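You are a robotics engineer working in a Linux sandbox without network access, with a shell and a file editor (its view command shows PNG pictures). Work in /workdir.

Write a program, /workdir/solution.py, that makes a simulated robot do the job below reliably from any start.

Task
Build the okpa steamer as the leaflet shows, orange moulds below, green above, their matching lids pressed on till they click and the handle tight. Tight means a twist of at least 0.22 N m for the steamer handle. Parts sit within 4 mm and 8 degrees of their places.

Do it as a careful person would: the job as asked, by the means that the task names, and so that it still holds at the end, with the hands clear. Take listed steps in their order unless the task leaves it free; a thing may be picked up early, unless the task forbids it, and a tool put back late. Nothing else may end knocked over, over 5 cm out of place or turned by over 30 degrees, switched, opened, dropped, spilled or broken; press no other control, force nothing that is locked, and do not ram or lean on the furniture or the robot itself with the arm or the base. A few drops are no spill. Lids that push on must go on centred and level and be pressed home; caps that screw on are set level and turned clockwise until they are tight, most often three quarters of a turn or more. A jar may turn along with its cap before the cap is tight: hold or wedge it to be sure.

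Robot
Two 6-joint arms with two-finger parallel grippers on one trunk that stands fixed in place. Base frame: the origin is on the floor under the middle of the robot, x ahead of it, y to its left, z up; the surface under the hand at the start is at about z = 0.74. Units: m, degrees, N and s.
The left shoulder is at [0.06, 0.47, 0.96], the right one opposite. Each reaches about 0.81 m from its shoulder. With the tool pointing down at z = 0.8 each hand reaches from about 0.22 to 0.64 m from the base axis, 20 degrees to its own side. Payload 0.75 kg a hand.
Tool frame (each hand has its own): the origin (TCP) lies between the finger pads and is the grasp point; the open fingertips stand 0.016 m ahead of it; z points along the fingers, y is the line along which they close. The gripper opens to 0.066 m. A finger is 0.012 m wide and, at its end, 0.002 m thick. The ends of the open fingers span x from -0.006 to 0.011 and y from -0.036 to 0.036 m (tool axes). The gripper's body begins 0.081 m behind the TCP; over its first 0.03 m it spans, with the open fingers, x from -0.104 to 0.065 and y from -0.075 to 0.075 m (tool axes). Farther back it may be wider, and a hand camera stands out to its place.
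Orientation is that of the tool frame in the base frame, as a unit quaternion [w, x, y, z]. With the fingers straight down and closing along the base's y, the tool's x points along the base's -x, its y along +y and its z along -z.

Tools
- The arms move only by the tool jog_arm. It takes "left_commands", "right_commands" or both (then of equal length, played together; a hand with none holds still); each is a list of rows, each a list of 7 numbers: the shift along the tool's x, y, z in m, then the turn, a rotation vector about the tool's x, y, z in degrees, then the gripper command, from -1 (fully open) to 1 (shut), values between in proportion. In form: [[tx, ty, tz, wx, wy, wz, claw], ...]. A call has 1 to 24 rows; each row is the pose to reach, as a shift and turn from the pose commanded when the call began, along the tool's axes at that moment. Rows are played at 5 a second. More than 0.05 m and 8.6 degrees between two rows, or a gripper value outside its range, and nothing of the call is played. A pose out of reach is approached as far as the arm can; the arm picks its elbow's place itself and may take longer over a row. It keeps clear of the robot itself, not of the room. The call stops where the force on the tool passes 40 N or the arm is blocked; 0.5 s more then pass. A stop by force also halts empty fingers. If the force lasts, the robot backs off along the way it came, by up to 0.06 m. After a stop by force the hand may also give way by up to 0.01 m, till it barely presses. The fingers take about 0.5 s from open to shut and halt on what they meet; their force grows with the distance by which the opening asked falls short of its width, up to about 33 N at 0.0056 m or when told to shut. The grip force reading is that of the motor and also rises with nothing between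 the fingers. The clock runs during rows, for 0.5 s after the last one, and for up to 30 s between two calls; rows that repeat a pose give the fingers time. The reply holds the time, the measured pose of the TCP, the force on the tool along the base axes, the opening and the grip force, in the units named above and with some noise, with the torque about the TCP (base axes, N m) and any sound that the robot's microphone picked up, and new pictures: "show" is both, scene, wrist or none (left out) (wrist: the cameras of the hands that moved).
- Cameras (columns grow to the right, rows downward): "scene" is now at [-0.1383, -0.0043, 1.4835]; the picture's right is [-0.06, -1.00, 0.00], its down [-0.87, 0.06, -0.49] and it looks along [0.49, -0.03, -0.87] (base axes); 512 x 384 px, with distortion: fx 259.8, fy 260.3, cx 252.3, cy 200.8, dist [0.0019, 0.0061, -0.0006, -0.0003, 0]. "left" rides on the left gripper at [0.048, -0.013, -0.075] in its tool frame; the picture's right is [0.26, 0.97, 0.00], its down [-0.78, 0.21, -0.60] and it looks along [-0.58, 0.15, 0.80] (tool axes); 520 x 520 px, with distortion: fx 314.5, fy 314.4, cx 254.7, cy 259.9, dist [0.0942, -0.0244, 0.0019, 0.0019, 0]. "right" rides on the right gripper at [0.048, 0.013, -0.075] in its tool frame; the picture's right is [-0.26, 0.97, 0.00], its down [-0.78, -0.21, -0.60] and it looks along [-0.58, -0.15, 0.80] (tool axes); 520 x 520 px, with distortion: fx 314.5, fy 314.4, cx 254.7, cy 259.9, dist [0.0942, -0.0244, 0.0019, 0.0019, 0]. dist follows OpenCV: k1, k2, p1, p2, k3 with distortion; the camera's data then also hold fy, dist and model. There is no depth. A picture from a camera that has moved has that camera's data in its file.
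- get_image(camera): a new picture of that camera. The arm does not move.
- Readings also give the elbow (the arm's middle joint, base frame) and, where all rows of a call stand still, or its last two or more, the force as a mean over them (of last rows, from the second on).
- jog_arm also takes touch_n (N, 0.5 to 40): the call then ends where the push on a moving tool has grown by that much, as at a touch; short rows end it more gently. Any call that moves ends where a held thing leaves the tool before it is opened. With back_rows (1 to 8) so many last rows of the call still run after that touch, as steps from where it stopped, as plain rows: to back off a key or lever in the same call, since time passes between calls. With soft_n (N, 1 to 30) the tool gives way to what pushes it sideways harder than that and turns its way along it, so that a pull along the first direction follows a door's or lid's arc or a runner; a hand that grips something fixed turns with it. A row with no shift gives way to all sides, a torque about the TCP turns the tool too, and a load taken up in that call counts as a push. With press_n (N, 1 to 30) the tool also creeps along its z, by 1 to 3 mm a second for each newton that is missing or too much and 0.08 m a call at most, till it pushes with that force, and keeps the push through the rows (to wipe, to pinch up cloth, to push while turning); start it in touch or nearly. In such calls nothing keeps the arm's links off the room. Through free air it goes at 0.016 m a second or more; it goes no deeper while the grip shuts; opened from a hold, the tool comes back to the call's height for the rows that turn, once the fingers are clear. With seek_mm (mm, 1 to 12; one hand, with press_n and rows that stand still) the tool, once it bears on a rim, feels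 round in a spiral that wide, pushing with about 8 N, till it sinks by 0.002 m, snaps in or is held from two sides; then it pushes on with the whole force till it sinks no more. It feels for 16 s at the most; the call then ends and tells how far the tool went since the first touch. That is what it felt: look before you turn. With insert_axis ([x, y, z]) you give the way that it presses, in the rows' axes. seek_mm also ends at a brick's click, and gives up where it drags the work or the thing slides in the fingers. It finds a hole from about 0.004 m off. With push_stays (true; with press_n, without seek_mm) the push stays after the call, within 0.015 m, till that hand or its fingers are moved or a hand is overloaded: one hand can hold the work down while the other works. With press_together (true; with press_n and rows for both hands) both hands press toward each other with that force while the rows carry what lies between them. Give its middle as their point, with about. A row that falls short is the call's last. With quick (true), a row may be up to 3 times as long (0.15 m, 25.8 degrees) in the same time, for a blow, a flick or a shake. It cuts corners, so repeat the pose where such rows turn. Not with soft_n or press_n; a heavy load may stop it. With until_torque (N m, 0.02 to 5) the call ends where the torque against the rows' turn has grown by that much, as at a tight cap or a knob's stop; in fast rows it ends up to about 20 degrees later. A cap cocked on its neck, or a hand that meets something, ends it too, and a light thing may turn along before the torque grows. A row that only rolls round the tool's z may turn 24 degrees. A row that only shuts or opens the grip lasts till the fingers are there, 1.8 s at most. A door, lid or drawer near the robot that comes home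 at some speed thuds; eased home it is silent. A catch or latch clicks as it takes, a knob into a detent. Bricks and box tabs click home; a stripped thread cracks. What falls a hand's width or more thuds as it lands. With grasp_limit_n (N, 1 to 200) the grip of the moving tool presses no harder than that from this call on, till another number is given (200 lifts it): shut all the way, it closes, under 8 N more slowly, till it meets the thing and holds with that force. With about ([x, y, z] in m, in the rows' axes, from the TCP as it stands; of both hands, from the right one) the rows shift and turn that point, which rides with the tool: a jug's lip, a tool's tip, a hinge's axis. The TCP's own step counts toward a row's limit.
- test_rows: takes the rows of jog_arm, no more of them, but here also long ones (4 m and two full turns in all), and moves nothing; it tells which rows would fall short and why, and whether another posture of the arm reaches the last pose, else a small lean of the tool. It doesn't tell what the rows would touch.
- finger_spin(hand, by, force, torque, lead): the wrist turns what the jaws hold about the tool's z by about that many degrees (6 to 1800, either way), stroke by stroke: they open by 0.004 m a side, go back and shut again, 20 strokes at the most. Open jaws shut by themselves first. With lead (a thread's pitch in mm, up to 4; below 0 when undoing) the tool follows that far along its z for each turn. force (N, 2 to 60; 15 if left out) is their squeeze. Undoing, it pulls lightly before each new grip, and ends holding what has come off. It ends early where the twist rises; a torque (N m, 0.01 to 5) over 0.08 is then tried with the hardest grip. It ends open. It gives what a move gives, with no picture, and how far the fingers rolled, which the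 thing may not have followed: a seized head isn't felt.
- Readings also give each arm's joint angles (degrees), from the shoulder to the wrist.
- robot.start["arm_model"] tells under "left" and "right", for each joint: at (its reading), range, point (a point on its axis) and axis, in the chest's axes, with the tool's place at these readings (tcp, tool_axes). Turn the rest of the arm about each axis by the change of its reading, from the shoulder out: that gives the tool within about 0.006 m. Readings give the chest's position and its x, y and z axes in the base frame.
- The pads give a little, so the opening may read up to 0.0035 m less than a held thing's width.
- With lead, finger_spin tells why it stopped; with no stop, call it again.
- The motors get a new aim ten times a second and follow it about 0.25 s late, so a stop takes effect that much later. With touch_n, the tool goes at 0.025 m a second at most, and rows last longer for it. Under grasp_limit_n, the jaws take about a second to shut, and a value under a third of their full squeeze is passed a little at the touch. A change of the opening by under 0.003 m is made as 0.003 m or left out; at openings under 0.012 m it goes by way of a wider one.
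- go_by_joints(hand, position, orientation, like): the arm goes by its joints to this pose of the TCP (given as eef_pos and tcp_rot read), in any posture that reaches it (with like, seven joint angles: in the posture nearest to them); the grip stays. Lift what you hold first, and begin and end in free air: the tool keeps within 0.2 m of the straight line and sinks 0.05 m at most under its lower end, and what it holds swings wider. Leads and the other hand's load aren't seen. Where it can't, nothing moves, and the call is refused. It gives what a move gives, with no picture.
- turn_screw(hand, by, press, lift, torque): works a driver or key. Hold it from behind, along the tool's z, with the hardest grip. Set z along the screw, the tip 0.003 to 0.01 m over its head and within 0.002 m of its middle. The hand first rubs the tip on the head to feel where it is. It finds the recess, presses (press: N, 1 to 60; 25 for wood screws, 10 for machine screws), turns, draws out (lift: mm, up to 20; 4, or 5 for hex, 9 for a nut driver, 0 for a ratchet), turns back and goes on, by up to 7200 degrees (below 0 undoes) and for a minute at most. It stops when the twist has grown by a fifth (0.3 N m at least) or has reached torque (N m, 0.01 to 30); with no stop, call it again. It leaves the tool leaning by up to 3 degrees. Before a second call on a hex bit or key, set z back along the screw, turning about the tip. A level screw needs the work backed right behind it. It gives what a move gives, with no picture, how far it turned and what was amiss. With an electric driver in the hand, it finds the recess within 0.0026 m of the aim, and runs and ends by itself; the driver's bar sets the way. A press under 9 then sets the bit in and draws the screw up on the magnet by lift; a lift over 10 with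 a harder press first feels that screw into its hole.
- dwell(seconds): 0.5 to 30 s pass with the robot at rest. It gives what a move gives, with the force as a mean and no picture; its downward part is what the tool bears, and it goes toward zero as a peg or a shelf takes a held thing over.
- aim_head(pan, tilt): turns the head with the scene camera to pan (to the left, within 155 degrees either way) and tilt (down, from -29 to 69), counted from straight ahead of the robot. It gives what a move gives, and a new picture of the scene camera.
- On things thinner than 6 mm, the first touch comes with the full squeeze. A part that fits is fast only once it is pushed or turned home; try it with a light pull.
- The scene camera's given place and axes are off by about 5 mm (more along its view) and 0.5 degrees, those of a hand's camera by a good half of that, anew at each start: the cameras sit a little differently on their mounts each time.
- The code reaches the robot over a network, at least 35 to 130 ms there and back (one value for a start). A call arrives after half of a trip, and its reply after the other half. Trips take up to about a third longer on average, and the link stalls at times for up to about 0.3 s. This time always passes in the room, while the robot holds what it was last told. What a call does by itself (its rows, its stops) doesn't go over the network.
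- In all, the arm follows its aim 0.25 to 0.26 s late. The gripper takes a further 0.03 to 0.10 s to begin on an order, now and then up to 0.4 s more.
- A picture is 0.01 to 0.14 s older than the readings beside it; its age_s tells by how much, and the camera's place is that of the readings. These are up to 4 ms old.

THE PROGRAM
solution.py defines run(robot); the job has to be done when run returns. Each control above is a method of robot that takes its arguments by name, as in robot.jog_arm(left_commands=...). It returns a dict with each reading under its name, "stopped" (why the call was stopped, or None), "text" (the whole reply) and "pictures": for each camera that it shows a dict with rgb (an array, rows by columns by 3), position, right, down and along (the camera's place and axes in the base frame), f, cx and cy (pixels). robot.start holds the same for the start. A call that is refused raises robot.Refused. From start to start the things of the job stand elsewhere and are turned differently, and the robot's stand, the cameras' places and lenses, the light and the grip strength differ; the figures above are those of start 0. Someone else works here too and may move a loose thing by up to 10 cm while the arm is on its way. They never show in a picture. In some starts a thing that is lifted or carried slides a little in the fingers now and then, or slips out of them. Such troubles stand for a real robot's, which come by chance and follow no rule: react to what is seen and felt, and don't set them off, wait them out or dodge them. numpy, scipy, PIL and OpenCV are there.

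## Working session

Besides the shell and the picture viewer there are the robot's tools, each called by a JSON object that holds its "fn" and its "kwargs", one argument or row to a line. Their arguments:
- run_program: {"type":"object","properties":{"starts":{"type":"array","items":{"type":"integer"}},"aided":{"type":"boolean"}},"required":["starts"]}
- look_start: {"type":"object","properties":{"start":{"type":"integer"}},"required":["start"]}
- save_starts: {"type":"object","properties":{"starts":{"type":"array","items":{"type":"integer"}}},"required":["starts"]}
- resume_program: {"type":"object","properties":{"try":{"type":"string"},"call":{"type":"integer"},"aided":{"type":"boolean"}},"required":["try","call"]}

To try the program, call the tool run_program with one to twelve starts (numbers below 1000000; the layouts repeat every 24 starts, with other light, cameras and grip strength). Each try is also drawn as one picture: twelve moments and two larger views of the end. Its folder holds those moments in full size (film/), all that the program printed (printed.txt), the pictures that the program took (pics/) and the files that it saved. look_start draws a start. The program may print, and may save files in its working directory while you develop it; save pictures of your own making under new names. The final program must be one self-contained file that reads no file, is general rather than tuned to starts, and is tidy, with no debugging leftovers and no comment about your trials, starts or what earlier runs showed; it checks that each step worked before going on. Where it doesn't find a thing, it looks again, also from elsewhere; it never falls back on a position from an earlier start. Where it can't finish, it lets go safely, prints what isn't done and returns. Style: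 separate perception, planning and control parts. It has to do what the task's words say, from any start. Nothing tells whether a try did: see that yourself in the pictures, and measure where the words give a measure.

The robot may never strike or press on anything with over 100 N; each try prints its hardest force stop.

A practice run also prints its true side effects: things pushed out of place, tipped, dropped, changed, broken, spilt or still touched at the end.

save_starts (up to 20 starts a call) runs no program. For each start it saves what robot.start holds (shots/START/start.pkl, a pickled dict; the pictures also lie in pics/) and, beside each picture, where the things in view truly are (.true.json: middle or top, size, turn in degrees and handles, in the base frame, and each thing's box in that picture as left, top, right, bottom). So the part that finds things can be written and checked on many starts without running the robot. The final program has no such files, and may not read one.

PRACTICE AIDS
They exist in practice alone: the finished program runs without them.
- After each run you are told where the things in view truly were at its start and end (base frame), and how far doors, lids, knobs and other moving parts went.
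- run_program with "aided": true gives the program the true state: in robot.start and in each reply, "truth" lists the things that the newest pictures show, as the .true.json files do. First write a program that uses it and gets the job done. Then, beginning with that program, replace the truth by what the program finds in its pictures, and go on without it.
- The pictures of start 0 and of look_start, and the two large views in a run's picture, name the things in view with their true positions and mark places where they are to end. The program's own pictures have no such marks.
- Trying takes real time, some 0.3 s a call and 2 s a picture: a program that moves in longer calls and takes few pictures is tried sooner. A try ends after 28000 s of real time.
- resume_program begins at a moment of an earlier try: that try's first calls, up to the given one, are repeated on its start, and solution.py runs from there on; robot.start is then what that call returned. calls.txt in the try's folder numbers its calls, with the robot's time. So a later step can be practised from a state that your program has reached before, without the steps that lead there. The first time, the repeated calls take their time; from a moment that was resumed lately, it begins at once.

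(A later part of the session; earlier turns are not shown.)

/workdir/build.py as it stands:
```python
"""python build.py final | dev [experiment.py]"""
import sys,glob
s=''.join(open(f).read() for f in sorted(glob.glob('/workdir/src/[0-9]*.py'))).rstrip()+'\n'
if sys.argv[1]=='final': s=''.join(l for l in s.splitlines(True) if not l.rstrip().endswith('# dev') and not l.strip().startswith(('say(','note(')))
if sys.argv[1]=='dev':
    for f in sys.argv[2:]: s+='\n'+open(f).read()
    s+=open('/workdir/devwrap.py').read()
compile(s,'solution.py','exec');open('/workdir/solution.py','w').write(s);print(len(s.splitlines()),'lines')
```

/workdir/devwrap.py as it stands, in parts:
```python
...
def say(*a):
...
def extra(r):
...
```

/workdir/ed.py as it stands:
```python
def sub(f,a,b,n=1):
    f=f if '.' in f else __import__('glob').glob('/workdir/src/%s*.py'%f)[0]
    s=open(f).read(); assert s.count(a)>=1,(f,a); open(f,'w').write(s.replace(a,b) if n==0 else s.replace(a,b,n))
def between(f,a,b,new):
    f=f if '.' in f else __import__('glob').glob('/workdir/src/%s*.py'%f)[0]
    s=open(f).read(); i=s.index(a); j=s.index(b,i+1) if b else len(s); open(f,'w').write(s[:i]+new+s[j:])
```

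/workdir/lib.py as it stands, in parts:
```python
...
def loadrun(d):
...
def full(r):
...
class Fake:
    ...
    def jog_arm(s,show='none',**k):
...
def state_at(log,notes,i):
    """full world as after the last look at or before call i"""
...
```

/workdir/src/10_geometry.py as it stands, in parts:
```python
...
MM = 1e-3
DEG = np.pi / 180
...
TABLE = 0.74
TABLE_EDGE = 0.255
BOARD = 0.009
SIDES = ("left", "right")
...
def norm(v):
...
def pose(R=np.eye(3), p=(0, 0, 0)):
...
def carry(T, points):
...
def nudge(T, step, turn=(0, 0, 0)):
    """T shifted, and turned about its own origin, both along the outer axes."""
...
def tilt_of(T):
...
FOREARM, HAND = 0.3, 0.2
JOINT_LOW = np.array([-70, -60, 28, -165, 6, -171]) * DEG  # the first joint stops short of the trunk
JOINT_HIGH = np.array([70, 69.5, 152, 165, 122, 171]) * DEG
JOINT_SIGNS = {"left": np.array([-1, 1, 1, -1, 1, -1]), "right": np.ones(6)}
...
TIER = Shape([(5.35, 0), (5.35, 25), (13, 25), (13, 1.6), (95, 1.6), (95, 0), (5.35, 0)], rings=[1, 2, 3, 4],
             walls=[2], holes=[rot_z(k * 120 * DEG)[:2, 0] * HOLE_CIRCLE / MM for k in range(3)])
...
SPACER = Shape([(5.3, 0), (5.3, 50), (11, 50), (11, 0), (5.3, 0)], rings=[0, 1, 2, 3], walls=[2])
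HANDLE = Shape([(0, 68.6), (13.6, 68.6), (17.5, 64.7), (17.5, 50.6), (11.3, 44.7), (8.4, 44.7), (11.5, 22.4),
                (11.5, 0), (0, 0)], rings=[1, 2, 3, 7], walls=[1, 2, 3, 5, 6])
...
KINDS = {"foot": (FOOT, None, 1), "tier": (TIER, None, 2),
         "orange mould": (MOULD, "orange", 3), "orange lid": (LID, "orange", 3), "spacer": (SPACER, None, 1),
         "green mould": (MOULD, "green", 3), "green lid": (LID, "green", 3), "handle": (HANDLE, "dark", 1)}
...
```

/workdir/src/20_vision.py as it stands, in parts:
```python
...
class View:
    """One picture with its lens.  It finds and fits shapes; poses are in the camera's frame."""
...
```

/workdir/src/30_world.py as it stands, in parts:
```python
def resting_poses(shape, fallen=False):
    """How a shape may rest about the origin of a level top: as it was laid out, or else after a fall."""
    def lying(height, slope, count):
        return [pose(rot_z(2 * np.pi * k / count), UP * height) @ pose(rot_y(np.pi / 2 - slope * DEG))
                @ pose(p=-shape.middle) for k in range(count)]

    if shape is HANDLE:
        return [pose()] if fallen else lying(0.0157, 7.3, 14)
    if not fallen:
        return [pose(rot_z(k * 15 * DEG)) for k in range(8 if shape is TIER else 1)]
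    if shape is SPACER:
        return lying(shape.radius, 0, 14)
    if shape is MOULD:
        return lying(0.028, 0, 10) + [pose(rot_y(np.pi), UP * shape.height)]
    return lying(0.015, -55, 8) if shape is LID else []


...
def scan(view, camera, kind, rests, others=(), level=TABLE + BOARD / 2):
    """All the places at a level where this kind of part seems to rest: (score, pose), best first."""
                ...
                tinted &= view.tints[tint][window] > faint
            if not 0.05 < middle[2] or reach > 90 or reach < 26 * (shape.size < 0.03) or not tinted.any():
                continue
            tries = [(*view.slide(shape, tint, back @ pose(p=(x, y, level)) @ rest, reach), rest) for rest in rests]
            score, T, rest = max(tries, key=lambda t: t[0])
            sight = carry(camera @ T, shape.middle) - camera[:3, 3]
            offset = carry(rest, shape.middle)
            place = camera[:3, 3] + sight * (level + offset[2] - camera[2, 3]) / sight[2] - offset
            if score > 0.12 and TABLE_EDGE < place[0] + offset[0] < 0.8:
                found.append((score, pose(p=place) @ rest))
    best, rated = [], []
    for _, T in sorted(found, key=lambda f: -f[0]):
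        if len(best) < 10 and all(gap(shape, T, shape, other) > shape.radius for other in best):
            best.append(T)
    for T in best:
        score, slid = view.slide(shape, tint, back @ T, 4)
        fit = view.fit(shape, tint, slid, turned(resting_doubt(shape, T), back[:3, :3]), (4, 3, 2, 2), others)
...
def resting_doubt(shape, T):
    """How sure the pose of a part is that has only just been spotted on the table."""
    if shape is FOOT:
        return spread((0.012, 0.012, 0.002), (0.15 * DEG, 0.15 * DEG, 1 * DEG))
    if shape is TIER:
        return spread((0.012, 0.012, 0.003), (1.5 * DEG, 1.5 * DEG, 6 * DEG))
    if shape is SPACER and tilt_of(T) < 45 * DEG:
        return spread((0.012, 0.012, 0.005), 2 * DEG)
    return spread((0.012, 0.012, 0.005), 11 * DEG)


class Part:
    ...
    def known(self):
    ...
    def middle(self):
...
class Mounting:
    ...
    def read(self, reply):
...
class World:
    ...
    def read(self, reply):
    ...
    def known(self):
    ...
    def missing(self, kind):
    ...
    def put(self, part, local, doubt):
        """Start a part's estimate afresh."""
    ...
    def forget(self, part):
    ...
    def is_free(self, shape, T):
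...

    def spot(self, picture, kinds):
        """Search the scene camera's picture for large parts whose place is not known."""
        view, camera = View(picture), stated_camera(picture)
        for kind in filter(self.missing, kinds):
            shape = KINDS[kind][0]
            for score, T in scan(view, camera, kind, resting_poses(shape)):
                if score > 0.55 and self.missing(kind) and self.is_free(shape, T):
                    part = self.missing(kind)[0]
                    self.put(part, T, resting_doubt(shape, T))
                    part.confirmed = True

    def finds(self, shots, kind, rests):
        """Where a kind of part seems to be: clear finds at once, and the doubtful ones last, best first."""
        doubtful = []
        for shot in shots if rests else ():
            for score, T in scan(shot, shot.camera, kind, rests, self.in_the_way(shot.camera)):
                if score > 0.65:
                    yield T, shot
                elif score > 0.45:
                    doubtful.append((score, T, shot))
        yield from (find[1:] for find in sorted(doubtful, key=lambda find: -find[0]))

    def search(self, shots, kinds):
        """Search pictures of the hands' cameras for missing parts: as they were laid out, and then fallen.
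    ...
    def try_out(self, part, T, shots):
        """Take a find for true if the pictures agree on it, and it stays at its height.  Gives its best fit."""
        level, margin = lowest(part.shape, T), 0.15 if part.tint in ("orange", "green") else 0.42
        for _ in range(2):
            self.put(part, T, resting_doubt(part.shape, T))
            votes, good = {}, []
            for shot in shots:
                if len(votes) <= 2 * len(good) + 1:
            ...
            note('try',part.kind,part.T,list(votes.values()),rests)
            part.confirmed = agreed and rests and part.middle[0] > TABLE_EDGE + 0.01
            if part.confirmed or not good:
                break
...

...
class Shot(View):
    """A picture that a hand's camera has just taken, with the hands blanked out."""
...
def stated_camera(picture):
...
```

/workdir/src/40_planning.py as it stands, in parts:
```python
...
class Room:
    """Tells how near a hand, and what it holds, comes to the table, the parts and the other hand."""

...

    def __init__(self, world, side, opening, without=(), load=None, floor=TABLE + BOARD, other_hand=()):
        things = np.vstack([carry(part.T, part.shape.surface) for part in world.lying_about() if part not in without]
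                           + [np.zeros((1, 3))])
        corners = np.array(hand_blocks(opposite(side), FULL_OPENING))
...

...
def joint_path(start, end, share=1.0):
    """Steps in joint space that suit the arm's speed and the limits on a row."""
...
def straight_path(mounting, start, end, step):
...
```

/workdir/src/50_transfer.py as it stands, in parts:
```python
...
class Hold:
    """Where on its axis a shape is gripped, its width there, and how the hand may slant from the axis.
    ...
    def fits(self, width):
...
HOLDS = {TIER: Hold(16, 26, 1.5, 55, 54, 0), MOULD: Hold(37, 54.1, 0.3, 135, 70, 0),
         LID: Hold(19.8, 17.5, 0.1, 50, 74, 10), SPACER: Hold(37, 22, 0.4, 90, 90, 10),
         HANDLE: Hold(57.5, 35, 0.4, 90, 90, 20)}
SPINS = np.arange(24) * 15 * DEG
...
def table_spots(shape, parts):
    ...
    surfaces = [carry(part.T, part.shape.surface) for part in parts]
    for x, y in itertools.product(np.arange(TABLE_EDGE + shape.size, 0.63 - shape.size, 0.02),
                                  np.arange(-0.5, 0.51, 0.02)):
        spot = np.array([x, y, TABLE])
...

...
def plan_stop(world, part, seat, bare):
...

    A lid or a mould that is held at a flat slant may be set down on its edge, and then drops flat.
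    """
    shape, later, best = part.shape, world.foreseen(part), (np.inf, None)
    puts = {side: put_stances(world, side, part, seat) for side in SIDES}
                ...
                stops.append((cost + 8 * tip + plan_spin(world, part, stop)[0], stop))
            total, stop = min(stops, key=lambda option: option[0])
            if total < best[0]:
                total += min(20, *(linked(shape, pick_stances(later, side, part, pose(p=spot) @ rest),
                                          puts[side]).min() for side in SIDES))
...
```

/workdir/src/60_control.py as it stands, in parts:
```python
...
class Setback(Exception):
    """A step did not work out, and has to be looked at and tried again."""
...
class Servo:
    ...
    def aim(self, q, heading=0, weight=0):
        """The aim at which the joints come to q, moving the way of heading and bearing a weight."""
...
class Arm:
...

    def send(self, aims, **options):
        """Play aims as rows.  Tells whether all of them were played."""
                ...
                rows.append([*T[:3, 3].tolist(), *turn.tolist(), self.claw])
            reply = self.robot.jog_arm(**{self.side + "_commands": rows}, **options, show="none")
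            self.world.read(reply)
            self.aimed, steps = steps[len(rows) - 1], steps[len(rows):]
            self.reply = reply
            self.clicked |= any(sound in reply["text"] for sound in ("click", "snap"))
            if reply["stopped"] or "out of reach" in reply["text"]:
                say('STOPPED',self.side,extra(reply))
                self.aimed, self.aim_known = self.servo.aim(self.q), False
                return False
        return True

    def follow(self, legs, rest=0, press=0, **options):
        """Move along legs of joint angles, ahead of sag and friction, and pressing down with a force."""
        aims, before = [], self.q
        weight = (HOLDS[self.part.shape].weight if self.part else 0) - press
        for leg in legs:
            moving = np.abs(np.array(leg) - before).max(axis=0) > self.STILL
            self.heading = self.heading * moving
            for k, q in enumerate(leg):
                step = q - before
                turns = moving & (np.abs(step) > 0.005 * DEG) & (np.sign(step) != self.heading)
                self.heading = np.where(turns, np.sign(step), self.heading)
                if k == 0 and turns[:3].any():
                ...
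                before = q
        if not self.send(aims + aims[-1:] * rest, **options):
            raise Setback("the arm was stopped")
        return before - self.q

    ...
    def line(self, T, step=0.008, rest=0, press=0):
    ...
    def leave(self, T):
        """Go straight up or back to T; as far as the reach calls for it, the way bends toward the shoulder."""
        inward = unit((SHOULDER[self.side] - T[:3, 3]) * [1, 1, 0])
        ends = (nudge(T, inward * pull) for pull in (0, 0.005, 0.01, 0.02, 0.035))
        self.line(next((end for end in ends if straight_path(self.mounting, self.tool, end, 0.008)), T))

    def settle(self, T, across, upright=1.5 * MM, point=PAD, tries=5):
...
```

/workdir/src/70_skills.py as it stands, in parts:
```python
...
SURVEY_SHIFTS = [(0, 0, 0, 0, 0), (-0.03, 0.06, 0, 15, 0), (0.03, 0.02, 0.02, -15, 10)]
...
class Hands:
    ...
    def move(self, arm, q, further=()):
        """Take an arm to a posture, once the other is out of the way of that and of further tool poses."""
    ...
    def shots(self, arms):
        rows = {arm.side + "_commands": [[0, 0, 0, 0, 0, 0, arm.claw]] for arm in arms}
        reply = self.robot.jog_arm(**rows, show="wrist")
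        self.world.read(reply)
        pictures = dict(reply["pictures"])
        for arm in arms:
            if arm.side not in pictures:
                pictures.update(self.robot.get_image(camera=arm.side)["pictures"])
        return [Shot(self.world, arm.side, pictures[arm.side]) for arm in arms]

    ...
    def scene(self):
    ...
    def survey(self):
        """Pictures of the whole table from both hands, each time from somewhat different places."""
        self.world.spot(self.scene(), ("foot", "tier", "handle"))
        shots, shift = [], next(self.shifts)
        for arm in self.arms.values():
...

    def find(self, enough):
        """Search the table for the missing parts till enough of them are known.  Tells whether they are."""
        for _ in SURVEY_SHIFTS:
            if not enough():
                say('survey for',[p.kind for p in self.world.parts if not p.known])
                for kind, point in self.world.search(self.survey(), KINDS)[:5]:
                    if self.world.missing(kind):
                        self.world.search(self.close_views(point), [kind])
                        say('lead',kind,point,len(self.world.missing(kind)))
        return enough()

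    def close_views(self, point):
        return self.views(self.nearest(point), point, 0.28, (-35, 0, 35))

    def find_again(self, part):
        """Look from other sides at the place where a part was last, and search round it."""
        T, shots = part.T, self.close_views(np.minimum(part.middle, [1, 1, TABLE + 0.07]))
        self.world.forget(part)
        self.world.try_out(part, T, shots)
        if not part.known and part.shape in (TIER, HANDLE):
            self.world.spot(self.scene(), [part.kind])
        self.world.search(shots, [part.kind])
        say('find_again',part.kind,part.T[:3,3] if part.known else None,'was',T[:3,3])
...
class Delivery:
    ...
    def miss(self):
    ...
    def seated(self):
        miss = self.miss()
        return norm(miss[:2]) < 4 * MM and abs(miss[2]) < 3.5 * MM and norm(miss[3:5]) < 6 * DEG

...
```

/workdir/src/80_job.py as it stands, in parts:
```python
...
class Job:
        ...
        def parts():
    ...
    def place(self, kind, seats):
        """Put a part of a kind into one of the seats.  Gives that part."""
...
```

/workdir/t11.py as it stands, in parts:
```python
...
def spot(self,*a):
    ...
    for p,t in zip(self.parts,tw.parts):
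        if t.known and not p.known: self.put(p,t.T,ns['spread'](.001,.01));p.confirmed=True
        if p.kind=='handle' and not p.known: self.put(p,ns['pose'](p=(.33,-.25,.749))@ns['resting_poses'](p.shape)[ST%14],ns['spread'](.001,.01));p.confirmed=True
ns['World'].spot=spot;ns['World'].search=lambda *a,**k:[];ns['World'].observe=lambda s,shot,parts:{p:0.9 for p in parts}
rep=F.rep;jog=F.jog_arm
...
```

```bash
cd /workdir; cat > tmp/p2.py <<'EOF'
import sys;sys.path.insert(0,'/workdir')
from ed import *
# table edge, body plate, joint limits
sub('10','TABLE_EDGE = 0.255\n','NEAREST_PART = 0.24  # parts lie farther ahead than this\nSURE_TABLE = 0.29  # and from here on there is table under them\n')
sub('10','''JOINT_LOW = np.array([-70, -60, 28, -165, 6, -171]) * DEG  # the first joint stops short of the trunk
JOINT_HIGH = np.array([70, 69.5, 152, 165, 122, 171]) * DEG''','''JOINT_LOW = np.array([-80, -60, 28, -165, 6, -171]) * DEG
JOINT_HIGH = np.array([80, 69.5, 152, 165, 122, 171]) * DEG
TRUNK_FRONT = np.array(list(itertools.product([0.18], np.arange(-0.75, 0.76, 0.02), [0.79, 0.82, 0.85, 0.88])))''')
sub('30','TABLE_EDGE < place[0] + offset[0] < 0.8','NEAREST_PART < place[0] + offset[0] < 0.8')
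sub('30','part.middle[0] > TABLE_EDGE + 0.01','part.middle[0] > NEAREST_PART')
sub('50','np.arange(TABLE_EDGE + shape.size, 0.63 - shape.size, 0.02),\n                                  np.arange(-0.5, 0.51, 0.02)):','np.arange(SURE_TABLE + 0.63 * shape.size, 0.63 - shape.size, 0.02),\n                                  np.arange(-0.5, 0.51, 0.02)):')
sub('40','+ [np.zeros((1, 3))])','+ [TRUNK_FRONT])')
sub('40','comes to the table, the parts and the other hand."""','comes to the table, the parts, the trunk and the other hand."""')
# handle
sub('30','return [pose()] if fallen else lying(0.0157, 7.3, 14)','return [] if fallen else lying(0.0157, 7.3, 14) + [pose()]')
sub('30','if shape is SPACER and tilt_of(T) < 45 * DEG:','if shape in (SPACER, HANDLE) and tilt_of(T) < 45 * DEG:')
between('30','    def spot(self, picture, kinds):','    def finds(','''    def spot(self, picture):
        """Search the scene camera's picture for missing large parts.  For the handle it only gives leads."""
        view, camera, leads = View(picture), stated_camera(picture), []
        for kind in filter(self.missing, ("foot", "tier", "handle")):
            shape = KINDS[kind][0]
            for score, T in scan(view, camera, kind, resting_poses(shape)):
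                if score > 0.55 and self.missing(kind) and self.is_free(shape, T):
                    if shape is HANDLE:
                        leads.append((kind, carry(T, shape.middle)))
                    else:
                        part = self.missing(kind)[0]
                        self.put(part, T, resting_doubt(shape, T))
                        part.confirmed = True
        return leads

''')
sub('50','HANDLE: Hold(57.5, 35, 0.4, 90, 90, 20)','HANDLE: Hold(57.5, 35, 0.4, 90, 146, 20)')
sub('50','SPACER: Hold(37, 22, 0.4, 90, 90, 10)','SPACER: Hold(37, 22, 0.4, 90, 146, 10)')
sub('50','''            total, stop = min(stops, key=lambda option: option[0])
''','''            total, stop = min(stops, key=lambda option: option[0])
            total += 3 * (shape is HANDLE and rest[2, 2] == 1)
''')
sub('50','''    A lid or a mould that is held at a flat slant may be set down on its edge, and then drops flat.
''','''    A lid or a mould that is held at a flat slant may be set down on its edge, and then drops flat.
    The handle, which topples easily, is rather laid than stood up.
''')
sub('70','''        self.world.spot(self.scene(), ("foot", "tier", "handle"))
''','')
between('70','    def find(self, enough):','    def close_views(','''    def find(self, enough):
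        """Search the table for the missing parts till enough of them are known.  Tells whether they are."""
        for _ in SURVEY_SHIFTS:
            if not enough():
                say('survey for',[p.kind for p in self.world.parts if not p.known])
                leads, shots = self.world.spot(self.scene()), self.survey()
                self.follow_up(leads[:2])
                self.follow_up(self.world.search(shots, KINDS)[:5])
        return enough()

    def follow_up(self, leads):
        for kind, point in leads:
            if self.world.missing(kind):
                self.world.search(self.close_views(point), [kind])
                say('lead',kind,point,len(self.world.missing(kind)))

''')
sub('70','''        if not part.known and part.shape in (TIER, HANDLE):
            self.world.spot(self.scene(), [part.kind])
''','')
# stops and slips
sub('60','''            reply = self.robot.jog_arm(**{self.side + "_commands": rows}, **options, show="none")
            self.world.read(reply)
            self.aimed, steps = steps[len(rows) - 1], steps[len(rows):]
            self.reply = reply
            self.clicked |= any(sound in reply["text"] for sound in ("click", "snap"))
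            if reply["stopped"] or "out of reach" in reply["text"]:
                say('STOPPED',self.side,extra(reply))
                self.aimed, self.aim_known = self.servo.aim(self.q), False
                return False
        return True
''','''            self.aimed, steps = steps[len(rows) - 1], steps[len(rows):]
            if not self.take_in(self.robot.jog_arm(**{self.side + "_commands": rows}, show="none")):
                return False
        return True

    def take_in(self, reply):
        """Read the reply to a move.  Tells whether that went through."""
        self.world.read(reply)
        self.reply = reply
        self.clicked |= any(sound in reply["text"] for sound in ("click", "snap"))
        if reply["stopped"] or "out of reach" in reply["text"]:
            say('STOPPED',self.side,extra(reply))
            self.aimed, self.aim_known = self.servo.aim(self.q), False
            return False
        return True

    def check_grip(self):
        if self.part and not HOLDS[self.part.shape].fits(self.mounting.width):
            raise Setback(f"the {self.part.kind} has slipped out of the grip")
''')
sub('60','def send(self, aims, **options):','def send(self, aims):')
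sub('60','def follow(self, legs, rest=0, press=0, **options):','def follow(self, legs, rest=0, press=0):')
sub('60','''        if not self.send(aims + aims[-1:] * rest, **options):
            raise Setback("the arm was stopped")
''','''        if not self.send(aims + aims[-1:] * rest):
            raise Setback("the arm was stopped")
        self.check_grip()
''')
sub('60','''        ends = (nudge(T, inward * pull) for pull in (0, 0.005, 0.01, 0.02, 0.035))
        self.line(next((end for end in ends if straight_path(self.mounting, self.tool, end, 0.008)), T))
''','''        paths = (straight_path(self.mounting, self.tool, nudge(T, inward * pull), 0.008)
                 for pull in (0, 0.005, 0.01, 0.02, 0.035))
        self.follow([next(filter(None, paths), joint_path(self.q, self.q - [0, 8 * DEG, 0, 0, 0, 0]))])
''')
sub('60','''"""Go straight up or back to T; as far as the reach calls for it, the way bends toward the shoulder."""''','''"""Go straight up or back to T.

        As far as the reach calls for it, the way bends toward the shoulder; at worst the arm just lifts.
        """''')
sub('70','''        reply = self.robot.jog_arm(**rows, show="wrist")
        self.world.read(reply)
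        pictures = dict(reply["pictures"])
        for arm in arms:
''','''        reply = self.robot.jog_arm(**rows, show="wrist")
        pictures = dict(reply["pictures"])
        for arm in arms:
            arm.take_in(reply)
        for arm in arms:
            arm.check_grip()
''')
sub('70','return norm(miss[:2]) < 4 * MM and','return norm(miss[:2]) < 6 * MM and')
EOF
python tmp/p2.py; grep -n "TABLE_EDGE\|spot(" src/*.py t1*.py | cut -c1-140; grep -n "def back_off" -A16 src/70_skills.py
```

```text
src/30_world.py:333:    def spot(self, picture):
src/70_skills.py:115:                leads, shots = self.world.spot(self.scene()), self.survey()
t11.py:10:def spot(self,*a):
t18.py:16:            if c=='scene': w.spot(p,('foot','tier','handle'))
209:    def back_off(self, arm):
210-        """After a setback: take stock of what the hand holds, and get it into free air."""
211-        part = arm.part
212-        if part and not HOLDS[part.shape].fits(arm.mounting.width):
213-            self.world.let_go(part)
214-        if arm.part:
215-            arm.leave(raised(arm.tool, way_up(self.world, part)))
216-        elif arm.opening < FULL_OPENING or not arm.aim_known:
217-            arm.set_opening(max(arm.mounting.width + 0.014, 0.03))
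218-            arm.withdraw()
219-        if part and not part.holder:
220-            self.find_again(part)
221-
222-
223-# ---- Putting in place --------------------------------------------------------------------------------
224-
225-class Delivery:
```

```bash
cd /workdir; export OMP_NUM_THREADS=1 OPENBLAS_NUM_THREADS=1; cat t18.py; timeout 570 python t10.py 20 23 19 12 13 14 15 16 17 18 21 22 2>&1 | sed 's/  */ /g'
```

```text
# replay the survey of runs offline: t18.py [-v] run...
import lib
from lib import *
import resource
from multiprocessing import Pool
V='-v' in sys.argv
def replay(run):
    log,notes=loadrun(run);t=time.process_time()
    w=World();st=full(log[0][2]);w.read(st);truth=[]
    for s,m in w.mountings.items(): m.camera,_=measure_mount(s,st)
    shots=[];end=min([n[0] for n in notes if n[1]=='state']+[48])
    for n,k,r in log[1:min(end,48)]:
        if not isinstance(r,dict): continue
        if 'left_eef_pos' in r: w.read(r)
        for c,p in full(r).get('pictures',{}).items():
            if c=='scene': w.spot(p,('foot','tier','handle'))
            else: shots.append(Shot(w,c,p));w.observe(shots[-1],w.lying_about())
    lay=int(run.split('start')[1])%24
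    T=json.load(open(glob.glob(f'shots/{lay}/pics/*scene.true.json')[0]));T=T if isinstance(T,list) else T.get('things') or list(T.values())[0]
    truth=all_truth(log) or truth_parts(T)
    if V:
        old=World.try_out
        def new(self,part,T,shots,*a):
            rec=[];lib.note=lambda *a:rec.append(a) if a[0] =='try' else None
            old(self,part,T,shots,*a)
            d=min([gap(part.shape,T,part.shape,X) for k,X,_ in truth if k==part.kind]+[9])
            if part.known!=(d<.025) and part.kind!='handle' and (part.known or d<.025) or part.kind=='handle': print('  try',part.kind,T[:3,3],'off %.3f'%d,'known',part.known,[(np.round(a[3],2).tolist(),a[4],round(lowest(part.shape,a[2]),3)) for a in rec])
        World.try_out=new
    t1=time.process_time()
    w.search(shots,KINDS)
    if V: World.try_out=old
    bad=[(p.kind,np.round(p.middle,2).tolist()) for p in w.known() if p.kind!='handle' and min([gap(p.shape,p.T,p.shape,X) for k,X,_ in truth if k==p.kind]+[9])>.012]
    print(run,len(shots),'shots %.0f+%.0f s'%(t1-t,time.process_time()-t1),resource.getrusage(0).ru_maxrss//1024,'MB missing',[p.kind for p in w.parts if not p.known],'bad',bad,flush=True)
if __name__=='__main__':
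    runs=[os.path.basename(d) for a in sys.argv[1:] if a!='-v' for d in sorted(glob.glob('runs/'+a+'*'))]
    Pool(2).map(replay,runs,1)
23 foot [0.52 0.04] (relay handle [ 0.61 -0.05] r 8.5 lean 131 roll -20 -> [ 0.43 -0.07] tilt 83) |tt l0.9 |om l0.1 r0.1 l0.7 |ol l0.1 l0.2 l1.2 |ss l0.8 |tt r1.4 |gm r0.9 r1.4 l1.4 |gl r0.1 l0.4 r3.0 align 0.6 |hh r0.7 t 61
20 foot [0.47 0.01] (relay handle [ 0.56 -0.09] r 1.7 lean 122 roll 0 -> [0.37 0.07] tilt 83) |tt l0.7 |om l0.0 l1.2 l0.4 |ol l0.0 r0.0 l0.6 |ss l0.3 |tt r1.0 |gm r0.0 l0.0 r1.4 |gl r0.0 r0.7 r2.2 align 0.6 |hh l0.9 t 85
19 foot [0.53 0.01] |tt l1.0 |om l0.3 l0.9 linf (relay orange mould [0.36 0.37] l 0.0 lean 0 roll -0 -> [0.31 0. ] tilt 0) r0.1 |ol l0.2 r0.3 l1.0 |ss l1.1 |tt r1.0 |gm r0.7 l0.6 r1.0 |gl l0.2 r0.5 r0.6 align 1.2 |hh l5.9 (relay handle [ 0.34 -0.19] r 1.0 lean 102 roll -0 -> [0.29 0.03] tilt 83) l0.7 t 99
12 foot [0.45 0.06] (relay handle [ 0.45 -0.07] l 0.5 lean 60 roll -0 -> [0.29 0.15] tilt 83) |tt l0.8 |om l0.0 l0.1 l1.2 |ol l0.1 r0.1 l0.0 |ss l0.2 |tt r1.1 |gm l0.1 r0.7 |gl r0.1 l0.2 align 0.9 |hh l0.7 t 81
13 foot [0.49 0.01] |tt l0.8 |om l0.0 l1.3 l1.0 |ol r0.0 l0.1 l0.4 |ss r0.1 |tt r1.0 |gm r0.1 r1.5 r2.4 |gl r0.2 r0.4 r0.9 align 0.6 |hh r5.0 t 62
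14 foot [0.52 0.03] |tt l0.9 |om l0.0 l0.7 l2.3 |ol r0.1 l0.1 l0.1 |ss l1.0 |tt r1.0 |gm l0.0 r0.6 r3.4 |gl r0.4 r0.9 r2.2 align 0.6 |hh r3.2 t 58
15 foot [ 0.54 -0.04] |tt r0.9 |om r0.1 l1.0 l1.0 |ol l0.3 l0.6 r2.2 |ss r0.6 |tt l1.4 |gm r0.7 l0.5 r0.9 |gl r0.2 r0.4 r0.8 align 1.0 |hh r3.2 t 49
16 foot [ 0.5 -0.03] |tt r0.6 |om r0.1 l1.0 l0.9 |ol r0.0 r0.1 l0.1 |ss r0.4 |tt l1.2 |gm r0.1 r0.5 r1.2 |gl r0.1 r0.1 r0.4 align 0.7 |hh r0.7 t 60
18 foot [0.56 0.08] |tt l0.9 |om l0.0 l0.3 l0.9 |ol l0.1 r0.4 l0.2 |ss l0.7 |tt r5.0 |gm r1.2 l0.9 r2.5 |gl l0.2 r0.9 r3.8 align 0.6 |hh l1.0 t 47
17 foot [ 0.53 -0.15] |tt r0.1 |om r0.0 r0.5 l1.7 |ol r0.0 r0.9 r1.6 |ss l12.8 (relay spacer [0.3 0.26] l 0.0 lean 0 roll 0 -> [0.31 0. ] tilt 0) r0.0 |tt linf [clear [0.35 0. 0.74] 0] (relay tier [0.57 0.2 ] l 0.0 lean 15 roll 0 -> [0.35 0. ] tilt 0) r0.1 |gm r0.0 r0.1 r0.0 |gl r0.0 r0.2 r0.7 align 0.3 |hh r4.0 t 79
21 foot [ 0.51 -0.02] |tt r0.7 |om r0.1 l0.4 l0.8 |ol l0.1 l0.2 linf (relay orange lid [0.34 0.22] l 0.0 lean 0 roll -0 -> [0.31 0. ] tilt 0) r0.1 |ss l1.1 |tt l1.0 |gm r0.2 r0.9 l1.0 |gl r0.1 r0.2 l0.3 align 0.9 |hh r0.4 t 84
22 foot [0.47 0.13] |tt l0.6 |om l0.0 l0.0 l0.1 |ol l0.0 l0.0 l0.2 |ss l4.4 |tt r2.1 |gm l0.0 l1.0 r1.3 |gl l0.3 l0.6 r1.1 align 0.3 |hh r1.8 t 75
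```

```bash
cd /workdir; export OMP_NUM_THREADS=1 OPENBLAS_NUM_THREADS=1; for s in 181 182 183 184 185 186; do echo "== $s $(grep -c twists runs/020_start$s/say.txt) $(grep stroke runs/020_start$s/say.txt)"; grep twists runs/020_start$s/say.txt | tail -3 | sed 's/  */ /g'; done; cat t22.py | head -20; python t22.py 020 2>&1 | tail -40 | cut -c1-200
```

```text
== 181 20 #483 stroke left 35.0 110.0
#781 twists [3 5 2 2 6 8 3 5 5] gap -0.0 3
#797 twists [3 5 4 2 5 8 4 5 6] gap -0.4 3
#812 twists [ 0 4 3 3 12 18 26 37] gap -1.0 3
== 182 25 #470 stroke left 29.999999999999996 90.0
#764 twists [4 8 5 5 3 2 6] gap -0.7 3
#776 twists [ 4 3 2 7 2 -1 7] gap -0.9 3
#785 twists [ 8 24 29 38] gap -1.1 3
== 183 25 #499 stroke right 35.0 90.0
#797 twists [0 1 3 4 4 3 4] gap -0.7 3
#811 twists [1 2 3 5 4 1 7] gap -0.9 3
#819 twists [ 6 22 37] gap -1.4 3
== 184 25 #455 stroke right 25.0 90.0
#749 twists [ 1 1 2 8 4 -1 4] gap -0.1 3
#761 twists [ 0 1 0 2 2 4 14] gap -0.4 3
#768 twists [11 32] gap -0.6 3
== 185 17 #546 stroke right 14.999999999999998 130.0
#838 twists [5 8 5 4 2 5 6 2 4 5 4] gap 0.3 3
#857 twists [5 7 4 3 4 6 6 3 3 5 4] gap -0.2 3
#874 twists [ 4 5 3 5 6 12 18 26 37] gap -0.6 3
== 186 25 #494 stroke left 29.999999999999996 90.0
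#793 twists [2 5 7 6 4 6 8] gap -0.7 3
#806 twists [ 1 6 6 4 4 9 18] gap -0.9 3
#814 twists [18 40] gap -1.1 3
# odd true states + sounds per run
from lib import *
for d in sorted(glob.glob('runs/%s*'%sys.argv[1])):
    log,notes=pickle.load(open(d+'/log.pkl','rb'));seen=set();out=[]
    for i,(n,k,r) in enumerate(log):
        if not isinstance(r,dict): continue
        for l in r['text'].split('\n'):
            if 'heard' in l and 'snap' not in l: out.append('%d %s'%(i,l))
        if not r.get('pictures'): continue
        for t in r.get('truth') or []:
            key=(t['name'],tuple(np.round(np.array(t['centre'][:2])*20)))
            if t['tilt']>32 and 'handle' not in t['name'] and key not in seen: seen.add(key);out.append('%d %s %s t%d'%(i,t['name'],t['centre'],t['tilt']))
    print(d[5:],out[:8])
020_start180 []
020_start181 []
020_start182 []
020_start183 []
020_start184 []
020_start185 []
020_start186 []
020_start187 []
020_start188 []
020_start189 []
020_start190 []
020_start191 []
```

```bash
cd /workdir; export OMP_NUM_THREADS=1 OPENBLAS_NUM_THREADS=1; python build.py dev; python - <<'EOF'
s=open('/workdir/t11.py').read()
s=s.replace(";p.confirmed=True\nns['World'].spot",";p.confirmed=True\n    return []\nns['World'].spot")
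open('/workdir/t11.py','w').write(s)
EOF
(timeout 570 python t11.py 23 > tmp/s8.txt 2>&1; tail -5 tmp/s8.txt; grep -n -E "SETBACK|Trace|Error|relay|stop|twist " tmp/say.txt | head -12) &
cat > t29.py <<'EOF'
# handle: scene lead -> search in the close views of a logged find_again
from lib import *
for run,calls in (('020_start189',range(515,523)),('020_start188',range(450,457)),('020_start191',range(527,534))):
    log,notes=loadrun(run);w=state_at(log,notes,calls[0]);w.forget(w.parts[-1]);shots=[]
    print(w.spot(full([r for n,k,r in log if n=='aim_head'][0])['pictures']['scene']))
    for i in calls:
        r=full(log[i][2])
        if 'left_eef_pos' in r: w.read(r)
        shots+=[Shot(w,s,p) for s,p in (r.get('pictures') or {}).items() if s!='scene']
    t=time.process_time();print(len(shots),w.search(shots,['handle']),w.parts[-1].known and (w.parts[-1].middle,w.parts[-1].T[:3,2]),time.process_time()-t)
EOF
python t29.py; wait
```

```text
2341 lines
[('handle', array([ 0.43, -0.26,  0.78])), ('handle', array([ 0.23, -0.48,  0.76])), ('handle', array([0.59, 0.69, 0.76])), ('handle', array([0.24, 0.49, 0.76]))]
3 [] (array([ 0.42, -0.25,  0.78]), array([-0., -0.,  1.])) 6.162721082000001
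[('handle', array([ 0.6 , -0.08,  0.75]))]
3 [] (array([ 0.59, -0.08,  0.76]), array([0.97, 0.21, 0.12])) 10.440292224999999
[('handle', array([ 0.65, -0.05,  0.76])), ('handle', array([0.24, 0.49, 0.76])), ('handle', array([ 0.24, -0.47,  0.76])), ('handle', array([0.6 , 0.7 , 0.76])), ('handle', array([ 0.62, -0.05,  0.78]))]
3 [] (array([ 0.65, -0.05,  0.76]), array([0.98, 0.14, 0.13])) 10.639356302
Stopped because the handle is stuck above the tier.  Not built in: nothing.  The handle is not tight.
calls 592 real 94 cpu 91 MB 128
rows 4325
3:#47 relay handle [ 0.61 -0.05  0.75] right 9.9
10:#60 stop handle [ 0.43 -0.07  0.75] tilt 83
256:#428 twist 0.0658675256910289
277:#472 SETBACK Setback('the handle is stuck above the tier')
283:#491 SETBACK Setback('the handle is stuck above the tier')
289:#510 SETBACK Setback('the handle is stuck above the tier')
295:#529 SETBACK Setback('the handle is stuck above the tier')
301:#548 SETBACK Setback('the handle is stuck above the tier')
307:#567 SETBACK Setback('the handle is stuck above the tier')
313:#586 SETBACK Setback('the handle is stuck above the tier')
```

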